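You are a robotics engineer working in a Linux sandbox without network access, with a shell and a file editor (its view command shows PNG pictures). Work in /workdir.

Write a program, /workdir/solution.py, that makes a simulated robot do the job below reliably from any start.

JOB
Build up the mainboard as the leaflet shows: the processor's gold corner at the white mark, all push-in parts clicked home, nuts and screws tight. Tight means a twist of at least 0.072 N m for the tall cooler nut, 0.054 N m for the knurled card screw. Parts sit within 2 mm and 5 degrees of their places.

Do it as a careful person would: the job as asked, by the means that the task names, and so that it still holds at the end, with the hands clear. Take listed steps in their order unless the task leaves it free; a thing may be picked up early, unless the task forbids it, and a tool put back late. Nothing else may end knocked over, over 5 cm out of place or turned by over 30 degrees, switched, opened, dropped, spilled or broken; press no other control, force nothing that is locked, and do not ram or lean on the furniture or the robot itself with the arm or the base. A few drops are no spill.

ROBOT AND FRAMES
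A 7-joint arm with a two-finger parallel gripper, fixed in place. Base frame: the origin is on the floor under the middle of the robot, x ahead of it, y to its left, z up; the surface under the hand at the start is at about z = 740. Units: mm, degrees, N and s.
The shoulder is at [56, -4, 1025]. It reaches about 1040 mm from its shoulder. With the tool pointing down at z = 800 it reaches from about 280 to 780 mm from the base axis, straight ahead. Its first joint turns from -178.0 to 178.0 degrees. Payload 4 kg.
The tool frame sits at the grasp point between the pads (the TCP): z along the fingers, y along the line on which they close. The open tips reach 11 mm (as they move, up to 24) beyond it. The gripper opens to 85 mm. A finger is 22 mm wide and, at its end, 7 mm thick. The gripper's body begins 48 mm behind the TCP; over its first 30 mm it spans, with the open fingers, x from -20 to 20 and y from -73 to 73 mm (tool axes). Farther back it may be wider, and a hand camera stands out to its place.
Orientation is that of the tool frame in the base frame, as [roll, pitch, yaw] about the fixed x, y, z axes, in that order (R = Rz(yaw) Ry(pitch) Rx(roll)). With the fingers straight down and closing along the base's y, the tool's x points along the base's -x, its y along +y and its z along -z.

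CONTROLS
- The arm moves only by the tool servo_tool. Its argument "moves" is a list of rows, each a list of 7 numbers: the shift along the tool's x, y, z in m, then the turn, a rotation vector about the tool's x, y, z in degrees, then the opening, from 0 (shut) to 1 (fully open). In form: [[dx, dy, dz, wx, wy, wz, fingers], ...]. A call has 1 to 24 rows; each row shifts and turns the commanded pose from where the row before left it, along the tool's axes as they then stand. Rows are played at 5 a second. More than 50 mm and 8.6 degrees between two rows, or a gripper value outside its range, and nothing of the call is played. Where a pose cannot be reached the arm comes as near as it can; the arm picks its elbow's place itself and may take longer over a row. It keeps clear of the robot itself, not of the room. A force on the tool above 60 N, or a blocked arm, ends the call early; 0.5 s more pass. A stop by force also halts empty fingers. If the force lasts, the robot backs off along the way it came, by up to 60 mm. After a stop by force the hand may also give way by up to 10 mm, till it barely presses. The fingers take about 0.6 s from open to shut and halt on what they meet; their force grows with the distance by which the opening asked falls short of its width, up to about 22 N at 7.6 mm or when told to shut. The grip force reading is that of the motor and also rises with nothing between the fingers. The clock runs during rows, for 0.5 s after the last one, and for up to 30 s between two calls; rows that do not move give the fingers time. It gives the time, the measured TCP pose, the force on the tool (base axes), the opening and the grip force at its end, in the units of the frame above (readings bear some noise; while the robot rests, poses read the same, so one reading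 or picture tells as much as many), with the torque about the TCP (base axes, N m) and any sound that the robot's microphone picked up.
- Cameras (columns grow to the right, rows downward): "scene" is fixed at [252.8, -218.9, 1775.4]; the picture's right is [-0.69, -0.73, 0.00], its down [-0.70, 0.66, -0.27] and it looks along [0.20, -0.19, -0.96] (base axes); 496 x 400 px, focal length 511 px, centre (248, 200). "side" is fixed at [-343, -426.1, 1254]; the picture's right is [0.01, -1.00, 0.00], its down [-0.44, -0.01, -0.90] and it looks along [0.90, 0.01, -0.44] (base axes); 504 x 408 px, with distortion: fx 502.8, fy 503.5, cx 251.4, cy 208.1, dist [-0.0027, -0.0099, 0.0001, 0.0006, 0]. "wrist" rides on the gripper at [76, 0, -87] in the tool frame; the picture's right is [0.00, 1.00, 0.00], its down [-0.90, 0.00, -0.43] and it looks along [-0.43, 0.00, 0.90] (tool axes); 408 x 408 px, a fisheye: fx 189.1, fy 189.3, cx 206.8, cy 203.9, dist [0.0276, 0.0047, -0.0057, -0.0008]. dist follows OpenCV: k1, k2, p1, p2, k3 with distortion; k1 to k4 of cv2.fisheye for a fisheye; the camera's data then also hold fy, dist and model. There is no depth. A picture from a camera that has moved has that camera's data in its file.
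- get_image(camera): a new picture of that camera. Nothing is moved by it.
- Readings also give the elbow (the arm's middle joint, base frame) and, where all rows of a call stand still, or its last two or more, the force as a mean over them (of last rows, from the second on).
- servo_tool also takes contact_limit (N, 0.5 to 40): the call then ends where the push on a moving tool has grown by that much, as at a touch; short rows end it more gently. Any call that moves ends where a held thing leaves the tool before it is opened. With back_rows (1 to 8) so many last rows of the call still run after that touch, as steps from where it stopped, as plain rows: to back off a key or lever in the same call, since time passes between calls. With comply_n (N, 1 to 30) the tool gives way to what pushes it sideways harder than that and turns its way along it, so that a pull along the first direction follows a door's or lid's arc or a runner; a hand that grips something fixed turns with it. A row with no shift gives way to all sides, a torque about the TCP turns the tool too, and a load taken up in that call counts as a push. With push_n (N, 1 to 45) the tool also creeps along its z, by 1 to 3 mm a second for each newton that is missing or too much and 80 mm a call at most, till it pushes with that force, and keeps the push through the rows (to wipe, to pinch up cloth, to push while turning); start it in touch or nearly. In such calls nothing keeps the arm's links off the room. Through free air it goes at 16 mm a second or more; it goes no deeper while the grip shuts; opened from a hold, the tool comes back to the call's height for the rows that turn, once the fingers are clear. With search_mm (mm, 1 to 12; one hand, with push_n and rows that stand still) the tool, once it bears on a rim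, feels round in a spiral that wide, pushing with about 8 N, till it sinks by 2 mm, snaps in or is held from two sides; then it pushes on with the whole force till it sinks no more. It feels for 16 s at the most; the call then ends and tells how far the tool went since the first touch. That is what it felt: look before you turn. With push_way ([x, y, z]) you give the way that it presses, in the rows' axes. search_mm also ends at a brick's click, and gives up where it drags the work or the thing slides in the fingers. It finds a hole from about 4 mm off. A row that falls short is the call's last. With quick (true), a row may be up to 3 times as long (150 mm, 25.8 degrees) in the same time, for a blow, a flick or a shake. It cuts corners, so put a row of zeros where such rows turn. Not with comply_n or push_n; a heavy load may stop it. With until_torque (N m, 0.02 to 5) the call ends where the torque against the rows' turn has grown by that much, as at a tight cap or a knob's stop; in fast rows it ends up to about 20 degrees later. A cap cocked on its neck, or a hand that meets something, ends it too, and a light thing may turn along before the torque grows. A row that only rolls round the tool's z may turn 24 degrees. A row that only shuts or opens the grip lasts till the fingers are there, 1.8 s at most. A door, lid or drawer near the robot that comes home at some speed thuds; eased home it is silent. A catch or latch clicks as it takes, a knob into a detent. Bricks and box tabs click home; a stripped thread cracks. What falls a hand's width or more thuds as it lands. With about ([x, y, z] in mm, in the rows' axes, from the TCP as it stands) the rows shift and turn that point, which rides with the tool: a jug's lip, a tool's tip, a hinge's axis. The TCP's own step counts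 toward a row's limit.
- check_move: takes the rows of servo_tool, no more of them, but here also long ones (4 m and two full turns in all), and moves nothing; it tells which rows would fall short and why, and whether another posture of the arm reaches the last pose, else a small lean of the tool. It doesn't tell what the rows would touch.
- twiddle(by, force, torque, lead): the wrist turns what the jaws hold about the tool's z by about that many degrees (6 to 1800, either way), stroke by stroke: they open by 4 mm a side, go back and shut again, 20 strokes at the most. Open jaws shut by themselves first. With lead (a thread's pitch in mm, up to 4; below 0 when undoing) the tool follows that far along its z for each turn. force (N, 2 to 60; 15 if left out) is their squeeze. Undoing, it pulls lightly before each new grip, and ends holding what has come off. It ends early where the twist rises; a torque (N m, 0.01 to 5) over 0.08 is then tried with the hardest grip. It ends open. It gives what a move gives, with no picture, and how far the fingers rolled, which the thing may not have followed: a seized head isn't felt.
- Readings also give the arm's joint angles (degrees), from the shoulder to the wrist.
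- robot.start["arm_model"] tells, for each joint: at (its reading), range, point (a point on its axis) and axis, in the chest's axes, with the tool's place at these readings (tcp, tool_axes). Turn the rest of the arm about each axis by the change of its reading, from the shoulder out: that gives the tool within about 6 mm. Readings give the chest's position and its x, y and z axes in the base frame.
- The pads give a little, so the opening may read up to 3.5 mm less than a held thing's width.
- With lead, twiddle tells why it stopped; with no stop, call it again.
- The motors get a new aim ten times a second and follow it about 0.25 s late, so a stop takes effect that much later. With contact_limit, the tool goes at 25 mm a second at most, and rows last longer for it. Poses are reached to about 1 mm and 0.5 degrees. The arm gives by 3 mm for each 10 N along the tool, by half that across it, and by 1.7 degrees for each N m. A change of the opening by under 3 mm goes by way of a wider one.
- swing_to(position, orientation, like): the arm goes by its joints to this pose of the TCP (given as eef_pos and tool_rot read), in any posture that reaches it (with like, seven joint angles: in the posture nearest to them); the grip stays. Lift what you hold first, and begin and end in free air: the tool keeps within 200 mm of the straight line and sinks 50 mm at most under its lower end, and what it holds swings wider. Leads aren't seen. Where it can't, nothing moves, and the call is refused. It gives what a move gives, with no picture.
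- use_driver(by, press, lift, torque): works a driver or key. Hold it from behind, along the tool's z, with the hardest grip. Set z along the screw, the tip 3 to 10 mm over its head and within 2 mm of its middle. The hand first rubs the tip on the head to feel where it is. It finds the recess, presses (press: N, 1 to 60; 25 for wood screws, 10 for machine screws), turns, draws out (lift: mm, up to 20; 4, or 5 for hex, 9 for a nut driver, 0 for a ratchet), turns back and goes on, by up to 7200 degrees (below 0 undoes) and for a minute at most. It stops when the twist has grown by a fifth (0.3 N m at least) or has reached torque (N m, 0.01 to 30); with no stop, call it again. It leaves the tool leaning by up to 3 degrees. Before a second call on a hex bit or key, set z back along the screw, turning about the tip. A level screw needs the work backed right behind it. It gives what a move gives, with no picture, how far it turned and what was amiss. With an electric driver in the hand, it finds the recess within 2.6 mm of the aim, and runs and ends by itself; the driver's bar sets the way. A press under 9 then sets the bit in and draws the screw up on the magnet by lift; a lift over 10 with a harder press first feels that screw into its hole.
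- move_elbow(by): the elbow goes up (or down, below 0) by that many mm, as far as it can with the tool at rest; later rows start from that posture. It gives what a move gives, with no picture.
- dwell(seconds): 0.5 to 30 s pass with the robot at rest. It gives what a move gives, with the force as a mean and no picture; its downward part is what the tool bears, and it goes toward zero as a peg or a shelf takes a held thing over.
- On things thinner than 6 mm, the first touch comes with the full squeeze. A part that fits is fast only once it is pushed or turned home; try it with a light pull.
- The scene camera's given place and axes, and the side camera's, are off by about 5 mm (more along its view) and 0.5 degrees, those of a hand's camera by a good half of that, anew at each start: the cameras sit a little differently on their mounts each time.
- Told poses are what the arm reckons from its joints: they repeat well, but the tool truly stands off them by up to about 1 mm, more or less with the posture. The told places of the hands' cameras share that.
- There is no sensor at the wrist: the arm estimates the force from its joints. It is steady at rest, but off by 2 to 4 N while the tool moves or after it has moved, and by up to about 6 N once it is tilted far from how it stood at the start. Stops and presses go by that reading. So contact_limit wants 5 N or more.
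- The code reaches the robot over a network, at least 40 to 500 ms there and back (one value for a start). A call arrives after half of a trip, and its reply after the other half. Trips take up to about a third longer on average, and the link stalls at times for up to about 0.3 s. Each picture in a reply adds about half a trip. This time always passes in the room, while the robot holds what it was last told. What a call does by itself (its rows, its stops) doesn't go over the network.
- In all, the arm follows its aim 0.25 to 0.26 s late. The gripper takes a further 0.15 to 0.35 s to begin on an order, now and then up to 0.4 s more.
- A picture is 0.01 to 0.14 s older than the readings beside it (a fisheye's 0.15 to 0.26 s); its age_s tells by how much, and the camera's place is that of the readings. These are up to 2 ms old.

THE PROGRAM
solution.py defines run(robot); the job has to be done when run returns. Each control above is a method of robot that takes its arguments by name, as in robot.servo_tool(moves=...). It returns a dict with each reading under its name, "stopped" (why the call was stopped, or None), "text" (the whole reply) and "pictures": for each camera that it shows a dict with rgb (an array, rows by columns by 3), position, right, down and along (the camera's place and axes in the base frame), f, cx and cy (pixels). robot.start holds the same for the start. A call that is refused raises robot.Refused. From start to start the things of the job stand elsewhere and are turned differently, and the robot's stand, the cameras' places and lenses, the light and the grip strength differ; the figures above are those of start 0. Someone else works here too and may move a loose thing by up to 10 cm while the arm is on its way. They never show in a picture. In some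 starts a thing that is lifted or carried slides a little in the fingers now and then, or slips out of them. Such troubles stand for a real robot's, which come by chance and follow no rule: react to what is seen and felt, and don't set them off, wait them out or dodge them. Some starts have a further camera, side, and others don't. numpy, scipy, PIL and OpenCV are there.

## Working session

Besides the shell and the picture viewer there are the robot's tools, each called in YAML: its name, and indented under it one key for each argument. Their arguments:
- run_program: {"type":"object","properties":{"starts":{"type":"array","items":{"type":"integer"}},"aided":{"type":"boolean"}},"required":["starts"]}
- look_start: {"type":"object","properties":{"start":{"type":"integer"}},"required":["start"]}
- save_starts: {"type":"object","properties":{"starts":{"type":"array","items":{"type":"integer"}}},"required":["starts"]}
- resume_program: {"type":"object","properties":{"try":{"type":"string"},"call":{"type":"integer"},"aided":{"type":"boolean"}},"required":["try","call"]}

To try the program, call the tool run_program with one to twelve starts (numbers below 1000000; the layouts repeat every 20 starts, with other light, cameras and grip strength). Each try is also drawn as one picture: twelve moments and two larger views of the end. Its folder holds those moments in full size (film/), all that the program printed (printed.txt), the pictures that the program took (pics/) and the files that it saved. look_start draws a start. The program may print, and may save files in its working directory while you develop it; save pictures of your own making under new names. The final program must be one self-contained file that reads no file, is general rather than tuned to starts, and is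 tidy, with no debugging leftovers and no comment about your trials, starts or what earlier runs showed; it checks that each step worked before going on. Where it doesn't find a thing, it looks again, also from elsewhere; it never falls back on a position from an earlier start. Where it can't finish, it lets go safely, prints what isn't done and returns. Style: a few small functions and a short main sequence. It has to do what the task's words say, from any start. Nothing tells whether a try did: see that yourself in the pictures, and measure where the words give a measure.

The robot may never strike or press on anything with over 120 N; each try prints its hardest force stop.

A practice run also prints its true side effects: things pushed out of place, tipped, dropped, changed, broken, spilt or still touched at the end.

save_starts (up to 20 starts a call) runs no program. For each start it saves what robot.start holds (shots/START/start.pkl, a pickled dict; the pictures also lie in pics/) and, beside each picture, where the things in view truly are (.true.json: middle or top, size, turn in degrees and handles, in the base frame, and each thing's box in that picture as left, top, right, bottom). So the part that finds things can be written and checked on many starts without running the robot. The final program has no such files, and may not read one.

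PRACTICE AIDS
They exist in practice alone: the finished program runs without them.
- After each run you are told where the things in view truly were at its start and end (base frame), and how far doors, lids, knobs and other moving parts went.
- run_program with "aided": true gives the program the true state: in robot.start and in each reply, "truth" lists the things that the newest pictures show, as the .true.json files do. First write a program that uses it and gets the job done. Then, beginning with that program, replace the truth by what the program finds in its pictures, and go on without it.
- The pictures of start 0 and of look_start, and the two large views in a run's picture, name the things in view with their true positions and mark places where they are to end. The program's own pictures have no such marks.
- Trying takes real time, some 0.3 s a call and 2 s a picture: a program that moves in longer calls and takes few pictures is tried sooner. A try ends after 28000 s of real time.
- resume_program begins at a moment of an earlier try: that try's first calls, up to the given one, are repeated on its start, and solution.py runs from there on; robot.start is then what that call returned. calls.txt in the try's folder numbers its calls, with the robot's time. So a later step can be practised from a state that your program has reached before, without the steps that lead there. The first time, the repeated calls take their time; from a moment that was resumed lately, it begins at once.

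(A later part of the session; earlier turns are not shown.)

View /workdir/w/t2.png

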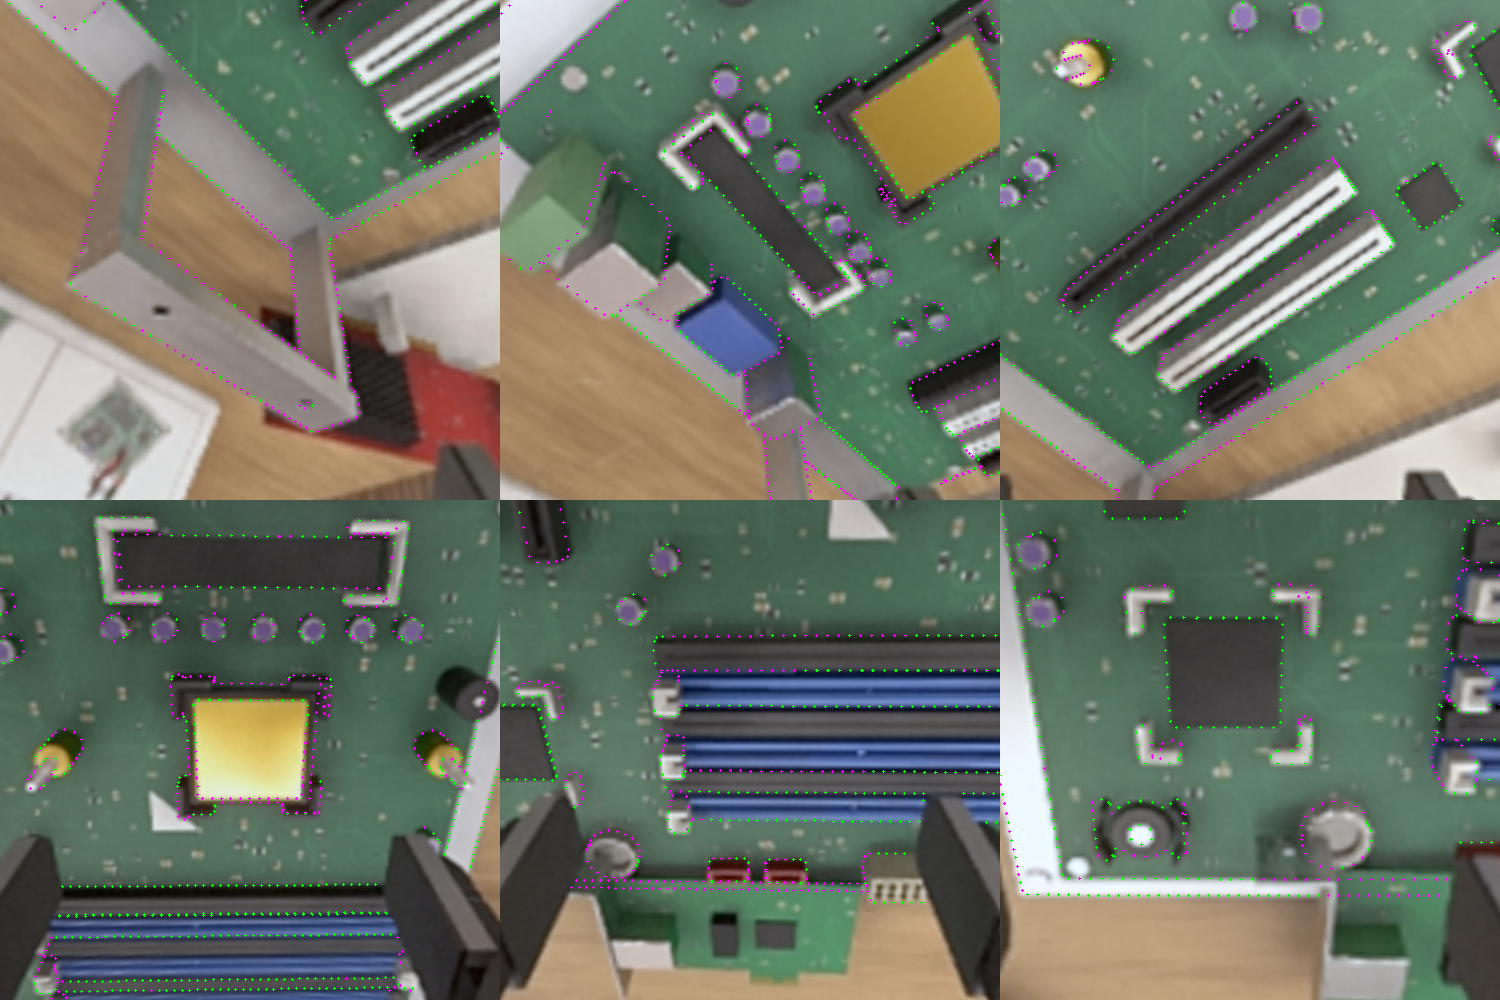

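```bash
cd /workdir; ls; wc -l src/* w/*.py
```

```text
pics
runs
shots
solution.py
src
start0
w
  187 src/a_geometry.py
  115 src/b_shapes.py
  129 src/c_vision.py
   56 w/ba.py
   38 w/cam.py
   11 w/leaf.py
   48 w/lib.py
    4 w/lst.py
    8 w/m1.py
   48 w/mos.py
   13 w/mv.py
   13 w/sheet.py
   15 w/truth.py
  685 total
```

```bash
cd /workdir; cat src/a_geometry.py src/b_shapes.py
```

```text
"""Builds up the mainboard in the leaflet's order.

Every thing is described by a few boxes and rods. These shapes are found in the hand camera's pictures by colour,
fitted to the edges there, and used again to choose grasps that touch nothing else. Lengths are in mm, angles in
degrees, and a pose is a 4 x 4 matrix in the base frame.
"""
import itertools
from dataclasses import dataclass, field
from functools import lru_cache

import cv2
import numpy as np
from scipy.spatial.transform import Rotation

X, Y, Z = np.eye(3)
inv, norm = np.linalg.inv, np.linalg.norm
rng = np.random.default_rng(1)


class Trouble(Exception):
    """A step did not work out."""


# ---------------------------------------------------------------- geometry

def pose(at=(0, 0, 0), turn=(0, 0, 0)):
    """A pose from a place and a rotation vector."""
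    result = np.eye(4)
    result[:3, :3] = cv2.Rodrigues(np.radians(np.asarray(turn, float)))[0]
    result[:3, 3] = at
    return result


def spin(axis, angle):
    return pose(turn=np.asarray(axis) * angle)


def turn_of(frame):
    return Rotation.from_matrix(frame[:3, :3]).as_rotvec(degrees=True)


def yaw_of(frame):
    return np.degrees(np.arctan2(frame[1, 0], frame[0, 0]))


def carry(frame, points):
    return np.asarray(points) @ frame[:3, :3].T + frame[:3, 3]


def nudged(frame, shift, turn):
    """The pose shifted, and turned about its own origin, in base axes."""
    result = pose(turn=turn) @ frame
    result[:3, 3] = frame[:3, 3] + shift
    return result


def unit(vectors):
    return vectors / (norm(vectors, axis=-1, keepdims=True) + 1e-12)


def box(paint, x0, x1, y0, y1, z0, z1):
    return paint, False, (min(x0, x1), min(y0, y1), z0), (max(x0, x1), max(y0, y1), z1)


def slab(paint, x, y, length, width, z0, z1):
    return box(paint, x - length / 2, x + length / 2, y - width / 2, y + width / 2, z0, z1)


def rod(paint, x, y, diameter, z0, z1):
    return paint, True, *slab(paint, x, y, diameter, diameter, z0, z1)[2:]


class Shape:
    """Boxes and upright rods, each with its paint."""

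    def __init__(self, *solids, step=1.5):
        paints, rods, low, high = zip(*solids)
        self.paint = np.array([list(PAINTS).index(name) for name in paints])
        self.rod, self.low, self.high, self.step = np.array(rods), np.array(low, float), np.array(high, float), step
        self.middle, self.half = (self.low + self.high) / 2, (self.high - self.low) / 2
        self.centre = (self.low.min(0) + self.high.max(0)) / 2
        self.radius = norm(self.high.max(0) - self.centre)
        angles = np.linspace(0, 2 * np.pi, 12, endpoint=False)
        ring = [(np.cos(a), np.sin(a), z) for a in angles for z in (-1, 1)]
        cube = list(itertools.product((-1, 1), repeat=3))
        self.corners = [m + h * (ring if r else cube) for m, h, r in zip(self.middle, self.half, self.rod)]
        self.hull = np.vstack(self.corners)

    def depth(self, points):
        """How deep each point lies in each solid; below zero it is outside."""
        offset = points[:, None] - self.middle
        gap = self.half - abs(offset)
        radial = self.half[:, 0] - np.hypot(offset[..., 0], offset[..., 1])
        return np.minimum(gap[..., 2], np.where(self.rod, radial, gap[..., :2].min(-1)))

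    def cast(self, eye, rays):
        """For each ray from the eye, the distance to the first solid and that solid's number."""
        rays = np.where(abs(rays) < 1e-7, 1e-7, rays).astype(np.float32)
        near, far = [], []
        for k in range(3):
            a, b = (np.outer(1 / rays[:, k], (side[:, k] - eye[k]).astype(np.float32)) for side in (self.low, self.high))
            near.append(np.minimum(a, b))
            far.append(np.maximum(a, b))
        enter, leave = np.maximum(near[0], near[1]), np.minimum(far[0], far[1])
        if self.rod.any():
            offset, flat = self.middle[self.rod, :2] - eye[:2], (rays[:, :2] ** 2).sum(1)[:, None]
            along = rays[:, :2] @ offset.T / flat
            chord = along ** 2 - ((offset ** 2).sum(1) - self.half[self.rod, 0] ** 2) / flat
            chord = np.sign(chord) * np.sqrt(abs(chord))
            enter[:, self.rod], leave[:, self.rod] = along - chord, along + chord
        enter, leave = np.maximum(enter, near[2]), np.minimum(leave, far[2])
        enter[(enter > leave) | (enter < 0)] = np.inf
        return enter.min(1), enter.argmin(1)

    def spaced(self, half):
        count = max(1, round(2 * half / self.step))
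        return ((np.arange(count) + 0.5) / count * 2 - 1) * half

    @lru_cache
    def rims(self):
        """Rows of point, tangent and solid's number along all edges that are not buried."""
        rows = []
        for n, (middle, half) in enumerate(zip(self.middle, self.half)):
            if self.rod[n]:
                for a, z in itertools.product(self.spaced(np.pi * half[0]) / half[0], (-1, 1)):
                    rows.append([*(middle + half * (np.cos(a), np.sin(a), z)), -np.sin(a), np.cos(a), 0, n])
                continue
            for k, a, b in itertools.product(range(3), (-1, 1), (-1, 1)):
                corner, tangent = middle + half * np.roll((0, a, b), k), np.eye(3)[k]
                rows += [[*(corner + s * tangent), *tangent, n] for s in self.spaced(half[k]) if half[k] > 0.7]
        rows = np.array(rows)
        return rows[self.depth(rows[:, :3]).max(1) < 0.01]

    def edges(self, eye):
        """The rims, and the rods' outlines as seen from the eye."""
        rows = [self.rims()]
        for n in np.flatnonzero(self.rod & (self.half[:, 2] > 0.7)):
            offset, radius = eye - self.middle[n], self.half[n, 0]
            opening = np.arccos(min(1, radius / (norm(offset[:2]) + 1e-9)))
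            for a in np.arctan2(offset[1], offset[0]) + np.array([-opening, opening]):
                rows.append([[*(self.middle[n] + (radius * np.cos(a), radius * np.sin(a), z)), *Z, n]
                             for z in self.spaced(self.half[n, 2])])
        return np.vstack(rows)

    @lru_cache
    def skin(self):
        """Points spread evenly over the open surface, their normals, their paints and the surface's area."""
        faces = self.half.prod(1, keepdims=True) / self.half * 8
        face = rng.choice(faces.size, 3000, p=faces.ravel() / faces.sum())
        solid, axis = face // 3, np.eye(3)[face % 3]
        normal = axis * rng.choice((-1, 1), (len(face), 1))
        spot = rng.uniform(-1, 1, normal.shape) * (1 - axis) + normal
        mantle = self.rod[solid] & (axis[:, 2] == 0)
        spot[mantle, :2] = normal[mantle, :2] = unit(spot[mantle, :2])
        points = self.middle[solid] + spot * self.half[solid]
        bare = self.depth(points + 0.02 * normal).max(1) < 0
        bare &= ~self.rod[solid] | (norm(spot[:, :2], axis=1) < 1.001)
        return points[bare], normal[bare], self.paint[solid][bare], faces.sum() * bare.mean()


@dataclass(eq=False)
class Thing:
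    """A shape somewhere; its pose is None while its place is not known."""
    name: str
    shape: Shape
    pose: np.ndarray = None

    def centre(self):
        return carry(self.pose, self.shape.centre)

    def at(self, frame):
        return Thing(self.name, self.shape, frame)


def cast(things, eye, rays):
    """For each ray the distance to what it meets first, and that solid's paint (-1 for nothing)."""
    distance, paint = np.full(len(rays), np.inf), np.full(len(rays), -1)
    for thing in things:
        offset = thing.centre() - eye
        near = np.flatnonzero(offset @ offset - np.maximum(rays @ offset, 0) ** 2 < thing.shape.radius ** 2)
        if len(near):
            reach, solid = thing.shape.cast(carry(inv(thing.pose), eye), rays[near] @ thing.pose[:3, :3])
            first = reach < distance[near]
            distance[near[first]], paint[near[first]] = reach[first], thing.shape.paint[solid[first]]
    return distance, paint


# ---------------------------------------------------------------- what the things look like

# Colour under white light, the range of its brightness, and its scatter.
PAINTS = {
    'wood': ((0.80, 0.64, 0.50), 0.6, 1.15, 0.03),
    'white': ((1.0, 1.0, 1.0), 0.6, 1.1, 0.03),
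    'metal': ((0.98, 1.0, 1.08), 0.45, 1.25, 0.04),
    'chrome': ((0.75, 0.70, 0.60), 0.4, 1.25, 0.08),
    'fins': ((0.6, 0.6, 0.63), 0.35, 1.9, 0.05),
    'black': ((0.25, 0.25, 0.27), 0.25, 1.4, 0.03),
    'board': ((0.33, 0.52, 0.42), 0.55, 1.15, 0.03),
    'green': ((0.33, 0.6, 0.42), 0.5, 1.15, 0.03),
    'blue': ((0.3, 0.42, 0.7), 0.3, 1.2, 0.05),
    'red': ((0.65, 0.22, 0.22), 0.5, 1.3, 0.05),
    'gold': ((0.85, 0.7, 0.3), 0.4, 1.4, 0.06),
    'cream': ((0.8, 0.75, 0.6), 0.4, 1.2, 0.08),
}
PCB = 10.6
SOCKET, STUDS, SCREW_HOLES = (52, 28), ((-4, 28), (108, 28)), ((-114, 137), (-53, 137))


def corners(paint, x, y, length, width, arms, wall, z0, z1):
    """Four angle pieces round a seat."""
    solids = []
    for a, b in itertools.product((-1, 1), repeat=2):
        u, v = x + a * length / 2, y + b * width / 2
        solids += [box(paint, u, u + a * wall, v + b * wall, v - b * arms[1], z0, z1),
                   box(paint, u, u - a * arms[0], v, v + b * wall, z0, z1)]
    return solids


def slot(paint, x, y, length, width, gap, z0, z1):
    """Two walls with a gap that runs along the longer side."""
    if length > width:
        return [box(paint, x - length / 2, x + length / 2, y + s * gap / 2, y + s * width / 2, z0, z1) for s in (-1, 1)]
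    return [box(paint, x + s * gap / 2, x + s * length / 2, y - width / 2, y + width / 2, z0, z1) for s in (-1, 1)]


BOARD = Shape(
    box('metal', -136, 136, -130, 148, 0, 3), slab('board', 0, 0, 244, 244, 9, PCB),
    box('metal', -132, -124, 130, 146, 3, 78), box('metal', -41, -33, 130, 146, 3, 78),
    box('metal', -132, -33, 128, 146, 78, 85), *[rod('black', x, y, 4, 85, 85.1) for x, y in SCREW_HOLES],
    box('metal', -10, 5, 104, 122, PCB, 38), box('blue', 12, 44, 104, 122, PCB, 23), box('metal', 51, 67, 104, 122, PCB, 25),
    box('metal', 74, 94, 102, 122, PCB, 40), box('green', 101, 114, 102, 122, PCB, 45),
    slab('black', -108, 68, 7.5, 25, PCB, 21.6), slab('black', -47, 37, 7.5, 89, PCB, 21.6),
    slab('white', -88, 39, 9, 85, PCB, 25), slab('white', -67.5, 39, 9, 85, PCB, 25),
    slab('black', -92, -22, 16, 14, PCB, 12), slab('black', -76, -62, 25, 25, PCB, 13),
    *corners('white', -76, -62, 35.6, 35.6, (7, 7), 3, PCB, 18),
    slab('black', *SOCKET, 37, 37, PCB, 14.5), slab('gold', *SOCKET, 33, 33, 14.5, 14.7),
    *corners('black', *SOCKET, 38.2, 38.2, (8, 8), 3, PCB, 18),
    slab('black', 52, 80, 68, 11, PCB, 13), *corners('white', 52, 80, 70.6, 14.6, (11, 7.3), 2.7, PCB, 18),
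    *[rod('gold', x, y, 10, PCB, 20) for x, y in STUDS], *[rod('metal', x, y, 4, 20, 34) for x, y in STUDS],
    *[slab('black', 45, y, 138, 8, PCB, 17) for y in (-32, -52, -72)],
    *[slab('blue', 45, y, 130, 8, PCB, 19) for y in (-42, -62, -82)],
    *[slab('white', x, y, 8, 8, PCB, 24) for y in (-42, -62, -82) for x in (-22, 112)],
    rod('black', -98, -104, 14, PCB, 15), rod('metal', -98, -104, 6, 15, 15.2),
    slab('black', -109.5, -104, 2.5, 16, PCB, 18), slab('black', -86.5, -104, 2.5, 16, PCB, 18),
    rod('white', -48, -104, 18, PCB, 15), slab('cream', 65, -114, 52, 10, PCB, 23),
    slab('red', -8, -113, 14, 6, PCB, 18), slab('red', 11, -113, 14, 6, PCB, 18),
    *[rod('chrome', x, y, 6, PCB, 18) for x, y in [(16 + 13 * n, 64) for n in range(7)] + [
        (-13, 69), (-13, 59), (-21, -8), (-30, -19), (113, -7), (-115, -34), (-115, -45)]],
    step=3)
TRAY = Shape(slab('white', 0, 0, 165, 135, 0, 14), slab('white', 42, 38, 26, 26, 14, 21), rod('white', -38, 45, 12, 14, 21),
             *[rod('black', x, 3.5, 4, 14, 14.1) for x in (-57.5, -12.5)],
             *[rod('black', x, -40, 11, 14, 14.1) for x in (-57.5, -12.5)], step=3)
RACK = Shape(slab('white', 0, 0, 160, 96, 0, 8),
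             *[slab('white', x, y, 28, 8, 8, 15) for x in (-55, 55) for y in (-32, 0, 32)], step=3)
POSTS = ((-22, 62), (-22, -8), (24, 62), (24, -66))
STAND = Shape(slab('white', 0, 0, 104, 180, 0, 8),
              *[solid for x, y in POSTS for solid in slot('white', x, y, 8, 8.1, 2.2, 8, 26)], step=2)

PROCESSOR = Shape(slab('green', 0, 0, 37.5, 37.5, 0, 1.5), slab('metal', 0, 0, 30, 30, 1.5, 4.6),
                  slab('gold', -12, -12, 5.5, 5.5, 4.6, 4.7))
CELL = Shape(rod('metal', 0, 0, 20, 0, 3.2), step=1)
BEEPER = Shape(rod('black', 0, 0, 12, 0, 14.5), rod('metal', 0, 0, 3, 14.5, 14.7), step=1)
REGULATOR_SINK = Shape(slab('blue', 0, 0, 70, 14, 0, 22))
CHIPSET_SINK = Shape(slab('gold', 0, 0, 35, 35, 0, 17))
MEMORY = Shape(slab('green', 0, 0, 133, 1.4, 3, 30), slab('gold', 0, 0, 133, 1.4, 0, 3),
               *[slab('black', x, 0, 11, 3.6, 10, 23) for x in np.linspace(-56, 56, 8)],
               box('white', 20, 58, -2, -1.8, 11, 22))
PROCESSOR_SINK = Shape(slab('fins', 0, 0, 76, 52, 0, 30), slab('metal', 0, 0, 132, 14, 3, 5),
                       *[rod('black', x, 0, 5, 5, 5.1) for x in (-56, 56)],
                       *corners('black', 0, 0, 50.6, 50.6, (8, 8), 2.2, 30, 34))
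NUT = Shape(rod('chrome', 0, 0, 10, 0, 26), rod('chrome', 0, 0, 16, 26, 37.9), rod('metal', 0, 0, 16, 37.9, 38), step=1)
FAN = Shape(slab('black', 0, 0, 50, 50, 0, 14), rod('white', 0, 0, 14, 14, 14.1),
            *[rod('metal', x, y, 6, 14, 15) for x in (-20, 20) for y in (-20, 20)])
SCREW = Shape(rod('black', 0, 0, 3.2, 0, 7), rod('black', 0, 0, 8, 7, 10), rod('black', 0, 0, 12.6, 10, 22), step=1)
BRACKET = (box('chrome', 0, 1, -3, 15, 4, 73), box('metal', 0, 17.5, -3, 15, 73, 74))
NETWORK_CARD = Shape(box('green', -89, 0, -0.8, 0.8, 9, 63), box('gold', -71, -54, -0.8, 0.8, 0, 9), *BRACKET,
                     box('metal', -21, 0, 0.8, 14, 28, 44), box('black', -41, -32, 0.8, 6, 28, 46),
                     box('black', -63, -48, 0.8, 2, 26, 41), step=2)
GRAPHICS_CARD = Shape(box('red', -150, 0, -0.8, 0.8, 9, 63), box('gold', -131, -47, -0.8, 0.8, 0, 9), *BRACKET,
                      box('black', -146, -78, 0.8, 12, 12, 59), box('blue', -17, 0, 0.8, 13, 20, 51), step=2)


def tip(width):
    """How far the finger tips reach beyond the TCP at an opening."""
    return np.sqrt(57.5 ** 2 - (width / 2 - 5.7) ** 2) - 33


@lru_cache
def hand(width):
    """The gripper at an opening, with its camera and the wrist."""
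    end, half = tip(width), width / 2
    solids = [box('black', -38, 38, -42, 42, -138, -64), box('black', 55, 100, -22, 22, -135, -88),
              box('white', -48, 100, -48, 48, -185, -135), box('white', -52, 52, -52, 52, -350, -185)]
    for s in (-1, 1):
        solids += [box('black', -11, 11, s * half, s * (half + 7.5), end - 37.5, end),
                   box('black', -8, 8, s * (half + 7.5), s * (half + 14), end - 38, end - 9),
                   box('black', -14, 14, s * (half + 1), s * (half + 32), end - 58, end - 38),
                   box('black', -20, 20, s * (half / 2 + 2), s * (half + 14), -64, end - 52),
                   box('black', -14, 14, s * half, s * (63 + half / 4), -96, end - 58)]
    return Shape(*solids)
```

```bash
cd /workdir; cat src/c_vision.py w/lib.py w/m1.py w/mv.py w/truth.py
```

```text
# ---------------------------------------------------------------- pictures

TINT, DIMMEST, BRIGHTEST, SCATTER = (np.array(column, np.float32) for column in zip(*PAINTS.values()))


def misfit(colours, paint):
    """How badly colours fit a paint in any shade, as a negative log-likelihood."""
    tint, scatter = TINT[paint], SCATTER[paint]
    shade = np.clip((colours * tint).sum(-1) / (tint * tint).sum(-1), DIMMEST[paint], BRIGHTEST[paint])
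    return 2.5 * np.log1p(((colours - shade[..., None] * tint) ** 2).sum(-1) / (3 * scatter ** 2)) + 2 * np.log(scatter / 0.03)


def sample(image, pixels):
    pixels = pixels.astype(np.float32)
    return cv2.remap(image, pixels[..., 0], pixels[..., 1], cv2.INTER_CUBIC, borderMode=cv2.BORDER_REPLICATE)


class View:
    """A picture with its camera's pose and, for the hand camera, the hand as it then stood."""

    def __init__(self, picture, hand=None):
        self.lens, self.hand, self.image = picture, hand, picture['rgb'].astype(np.float32) / 220
        self.pose = pose(picture['position'])
        left, _, right = np.linalg.svd(np.array([picture['right'], picture['down'], picture['along']]).T)
        self.pose[:3, :3] = left @ right

    @property
    def eye(self):
        return self.pose[:3, 3]

    def project(self, points):
        lens, local = self.lens, (points - self.eye) @ self.pose[:3, :3]
        if lens.get('model') == 'fisheye':
            across = np.hypot(local[..., 0], local[..., 1]) + 1e-9
            angle = np.arctan2(across, local[..., 2])
            scale = angle * np.polyval([*lens['dist'][::-1], 1], np.minimum(angle, 1.3) ** 2) / across
        else:
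            scale = 1 / np.maximum(local[..., 2], 1)
        return local[..., :2] * scale[..., None] * (lens['f'], lens.get('fy', lens['f'])) + (lens['cx'], lens['cy'])

    def shows(self, pixels):
        height, width = self.image.shape[:2]
        inside = ((pixels > 3) & (pixels < (width - 4, height - 4))).all(-1)
        if self.lens.get('model') == 'fisheye':
            inside &= norm(pixels - (self.lens['cx'], self.lens['cy']), axis=-1) < 0.485 * width
        return inside


# ---------------------------------------------------------------- fitting shapes to edges

@dataclass
class Edges:
    """Points on a thing's edges in one view, with the edges that the picture shows across each of them."""
    points: np.ndarray
    solid: np.ndarray
    slope: np.ndarray
    offsets: np.ndarray
    strength: np.ndarray
    paints: np.ndarray

    def match(self, moved, blur):
        """What is left to the likeliest edge after a move in pixels, and how much that counts."""
        left = self.offsets - moved[:, None]
        weight = self.strength / (1 + (left / blur) ** 2) ** 2
        best = np.arange(len(left)), weight.argmax(1)
        return left[best], weight[best]


def find_edges(view, thing, others, reach):
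    """Searches the picture across the thing's visible edges, up to `reach` pixels either way."""
    rows = thing.shape.edges(carry(inv(thing.pose), view.eye))
    points, solid = carry(thing.pose, rows[:, :3]), rows[:, 6].astype(int)
    rays, scene = unit(points - view.eye), [thing, *others] + ([view.hand] if view.hand else [])
    sideways, distance = np.cross(rays, rows[:, 3:6] @ thing.pose[:3, :3].T), norm(points - view.eye, axis=1)
    seen = view.shows(view.project(points)) & (norm(sideways, axis=1) > 0.25)
    seen[seen] = cast(scene, view.eye, rays[seen])[0] > distance[seen] - 0.4
    points, solid, rays, sideways, distance = (a[seen] for a in (points, solid, rays, unit(sideways), distance))
    (near, before), (far, after) = (cast(scene, view.eye, unit(rays + s * sideways / view.lens['f'])) for s in (-0.8, 0.8))
    seen = (np.maximum(before, 0) != np.maximum(after, 0)) | (abs(np.minimum(near, 1e4) - np.minimum(far, 1e4)) > 0.04 * distance)
    points, solid, rays, sideways, paints = (a[seen] for a in (points, solid, rays, sideways, np.c_[before, after].clip(0)))
    pixels = view.project(points)
    motion = np.stack([view.project(points + 0.01 * axis) - pixels for axis in np.eye(3)], 2) / 0.01
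    along = unit(np.einsum('nij,nj->ni', motion, np.cross(sideways, rays)))
    across = along[:, ::-1] * (1, -1)
    across *= np.sign(np.einsum('ni,nij,nj->n', across, motion, sideways))[:, None]
    steps = np.arange(-reach - 1.5, reach + 1.6, 0.5)
    lines = pixels[:, None] + steps[:, None] * across[:, None]
    colours = np.zeros((*lines.shape[:2], 3), np.float32)
    if len(lines):
        colours = sum(sample(view.image, lines + s * along[:, None]) for s in (-1, 0, 1)) / 3
    rise = norm(colours[:, 3:-1] - colours[:, 1:-3], axis=2)
    left, top, right = rise[:, :-2], rise[:, 1:-1], rise[:, 2:]
    offsets = steps[3:-3] + 0.25 * (left - right) / np.minimum(left - 2 * top + right, -1e-6)
    fits = [0.25 + 0.75 / (1 + np.exp(misfit(side, paint[:, None]) - 4.5))
            for side, paint in zip((colours[:, :-6], colours[:, 6:]), paints.T)]
    strength = ((top >= left) & (top > right)) * top ** 2 / (top ** 2 + 0.06 ** 2) * fits[0] * fits[1]
    return Edges(points, solid, np.einsum('ni,nij->nj', across, motion), offsets, strength, paints)


def solve(edges, slopes, stiffness, drift, reach):
    """The change of some unknowns that best brings the edges onto those of the picture, against a spring."""
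    change = np.zeros(len(drift))
    for blur in np.geomspace(max(reach * 0.7, 0.7), 0.7, 10):
        left, weight = (np.concatenate(a) for a in zip(*(e.match(s @ change, blur) for e, s in zip(edges, slopes))))
        weighted = np.vstack(slopes).T * weight / blur ** 2
        change += np.linalg.solve(weighted @ np.vstack(slopes) + stiffness, weighted @ left - stiffness @ (drift + change))
    return change, weight


def pose_slopes(edges, about):
    return np.c_[edges.slope, np.radians(np.cross(edges.points - about, edges.slope))]


def fit(thing, views, others, slack, reaches=(5, 2.5, 1.5), axes=np.eye(3)):
    """Moves the thing onto its edges in the views and tells how well they agree, from 0 to 1.

    `slack` is how far it is expected to be off: along and about the given axes."""
    both = np.kron(np.eye(2), axes)
    stiffness, drift = both @ np.diag(1 / np.square(slack)) @ both.T, np.zeros(6)
    for reach in reaches:
        edges, centre = [find_edges(view, thing, others, reach) for view in views], thing.centre()
        if sum(len(e.points) for e in edges) < 10:
            return 0.0
        change, weight = solve(edges, [pose_slopes(e, centre) for e in edges], stiffness, drift, reach)
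        thing.pose = pose(centre + change[:3], change[3:]) @ pose(-centre) @ thing.pose
        drift += change
    return weight.mean()


import glob,pickle,sys,time
for _f in sorted(glob.glob('/workdir/src/[a-y]_*.py')): exec(compile(open(_f).read(),_f,'exec'))
from cam import save
from mos import tile
np.set_printoptions(precision=2,suppress=True,linewidth=170)
def load(f): return pickle.load(open(f,'rb'))
def mkview(p):
    t,R=p['tcp']; T=pose(t); T[:3,:3]=R
    v=View(p,Thing('hand',hand(round(p['grip'])),T)); v.image=p['rgb'].astype(np.float32)/np.array([222,208,192],np.float32); return v
def draw(view,things,centre,w,px=400,others=(),all_=False):
    d=unit(np.asarray(centre,float)-view.eye); up=-view.pose[:3,1]; ex=unit(np.cross(d,up)); ey=np.cross(ex,d)
    u,v=np.meshgrid((np.arange(px)+.5)/px*w-w/2,w/2-(np.arange(px)+.5)/px*w)
    im=sample(view.image,view.project(centre+u[...,None]*ex+v[...,None]*ey))
    im=(255*(im/1.15).clip(0,1)**.75).astype(np.uint8)
    for t in things:
        e=find_edges(view,t,[o for o in [*things,*others] if o is not t],1.5)
        r=e.points-view.eye; r=r*(norm(centre-view.eye)/(r@d))[:,None]+view.eye-centre
        wt=e.match(np.zeros(len(r)),.7)[1] if len(r) else []
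        for q,k in zip(r,wt):
            cv2.circle(im,(int((q@ex/w+.5)*px),int((.5-q@ey/w)*px)),1,(0,255,0) if k>.3 else (255,0,255),-1)
    return im
def near(V,Xp,n=4):
    o=[(norm(Xp-v.eye),i) for i,v in enumerate(V) if norm(v.project(np.array(Xp,float))-[206,204])<175 and (v.project(np.array(Xp,float))[1]<220 or abs(v.project(np.array(Xp,float))[0]-200)<45 and v.project(np.array(Xp,float))[1]<290)]
    return [V[i] for _,i in sorted(o)[:n]]
def fitdims(thing,views,others,sig=3,reaches=(5,3,2,1.5),show=True):
    """frees every solid's bounds; pose stays"""
    sh=thing.shape; names=list(PAINTS); M=len(sh.low); lo,hi=sh.low.copy(),sh.high.copy(); drift=np.zeros(6*M)
    for reach in reaches:
        s=Shape(*[(names[p],r,l,h) for p,r,l,h in zip(sh.paint,sh.rod,lo,hi)],step=sh.step); t=Thing('',s,thing.pose)
        E=[find_edges(v,t,others,reach) for v in views]; SL=[]
        for e in E:
            f=((carry(inv(t.pose),e.points)-s.low[e.solid])/(2*s.half[e.solid])); g=e.slope@t.pose[:3,:3]
            J=np.zeros((len(f),M,6)); J[np.arange(len(f)),e.solid]=np.c_[g*(1-f),g*f]; SL.append(J.reshape(len(f),-1))
        K=np.eye(6*M)/sig**2
        for m in range(M):
            if s.half[m,2]<.2:
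                a=np.zeros(6*M);a[6*m+2]=1;a[6*m+5]=-1;K+=np.outer(a,a)*1e4
            if s.rod[m]:
                a=np.zeros(6*M);a[6*m+np.array([0,3,1,4])]=[-1,1,1,-1];K+=np.outer(a,a)*1e4
        c,w=solve(E,SL,K,drift,reach); drift+=c; c=c.reshape(M,6); lo+=c[:,:3]; hi+=c[:,3:]; hi=np.maximum(hi,lo+.05)
    A=np.vstack(SL); sd=np.sqrt(np.diag(inv(A.T*w@A/.49+K))).reshape(M,6)
    if show:
        print(thing.name,'q',w.mean().round(2))
        for m in range(M):
            f=lambda v,k:('%.1f'%v)+('?' if sd[m,k]>.3 else '')
            print(' ',m,names[sh.paint[m]],'rod' if sh.rod[m] else '', ' | '.join(f(lo[m,k],k)+' '+f(hi[m,k],k+3) for k in range(3)),' c',((lo+hi)/2)[m,:2].round(1),(hi-lo)[m,:2].round(1))
    return Thing(thing.name,Shape(*[(names[p],r,l,h) for p,r,l,h in zip(sh.paint,sh.rod,lo,hi)],step=sh.step),thing.pose)
def P(x,y,z,yaw): return pose((x,y,z),(0,0,yaw))
from lib import *
V=[mkview(p) for p in load('../runs/006_start0/cal.pkl')]; G=[mkview(p) for p in load('../runs/007_start0/cal.pkl')]
b=Thing('board',BOARD,P(463,-393,740,-135))
t=time.time();print(fit(b,V[:28],[],(5,5,2,.3,.3,2)),b.pose[:3,3],turn_of(b.pose),time.time()-t)
b2=Thing('board',BOARD,b.pose.copy()); print(fit(b2,G[2:6]+G[14:17],[],(5,5,2,.3,.3,2)),b2.pose[:3,3],turn_of(b2.pose))
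for g in G: g.pose=b.pose@inv(b2.pose)@g.pose
f=fitdims(b,V[:28]+G[3:6]+G[14:17],[])
save('t2.png',tile([draw(G[14],[f],carry(b.pose,(-80,130,50)),150,500),draw(G[15],[f],carry(b.pose,(50,90,15)),150,500),draw(G[16],[f],carry(b.pose,(-70,30,15)),150,500),draw(V[19],[f],carry(b.pose,(52,28,15)),150,500),draw(V[23],[f],carry(b.pose,(0,-62,15)),150,500),draw(V[27],[f],carry(b.pose,(-70,-80,15)),120,500)],3))
import numpy as np, pickle, time
from scipy.spatial.transform import Rotation as Rot
def pose(r): return np.array(r['eef_pos'],float), Rot.from_euler('xyz',r['tool_rot'],degrees=True).as_matrix()
def down(yaw):
    c,s=np.cos(np.radians(yaw)),np.sin(np.radians(yaw))
    return np.array([[-c,-s,0],[-s,c,0],[0,0,-1.]])
def rows(p0,R0,p1,R1,g,step=45,turn=8):
    w=Rot.from_matrix(R0.T@R1).as_rotvec(degrees=True)
    n=max(1,int(np.ceil(max(np.linalg.norm(p1-p0)/step,np.linalg.norm(w)/turn))))
    out=[];R=R0
    for i in range(n):
        out.append([*(R.T@(p1-p0)/n/1000),*(w/n),g]); R=R@Rot.from_rotvec(w/n,degrees=True).as_matrix()
    return [[float(v) for v in r] for r in out]
import json, glob
def things(s):
    out=[]
    for f in sorted(glob.glob(f'/workdir/shots/{s}/pics/*.true.json')):
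        for t in json.load(open(f))['things']:
            if not any(o['name']==t['name'] and o.get('centre')==t.get('centre') for o in out): out.append(t)
    return out
if __name__=='__main__':
    import collections
    D=collections.defaultdict(list)
    for s in range(20):
        for t in things(s): D[t['name']].append((s,t))
    for n,l in D.items():
        print('==',n,l[0][1]['size'], len(l))
        print('  '+' | '.join(f"{s}:{[int(x) for x in t['centre']]} y{int(t['yaw'])} t{t['tilt']}" for s,t in l))
```

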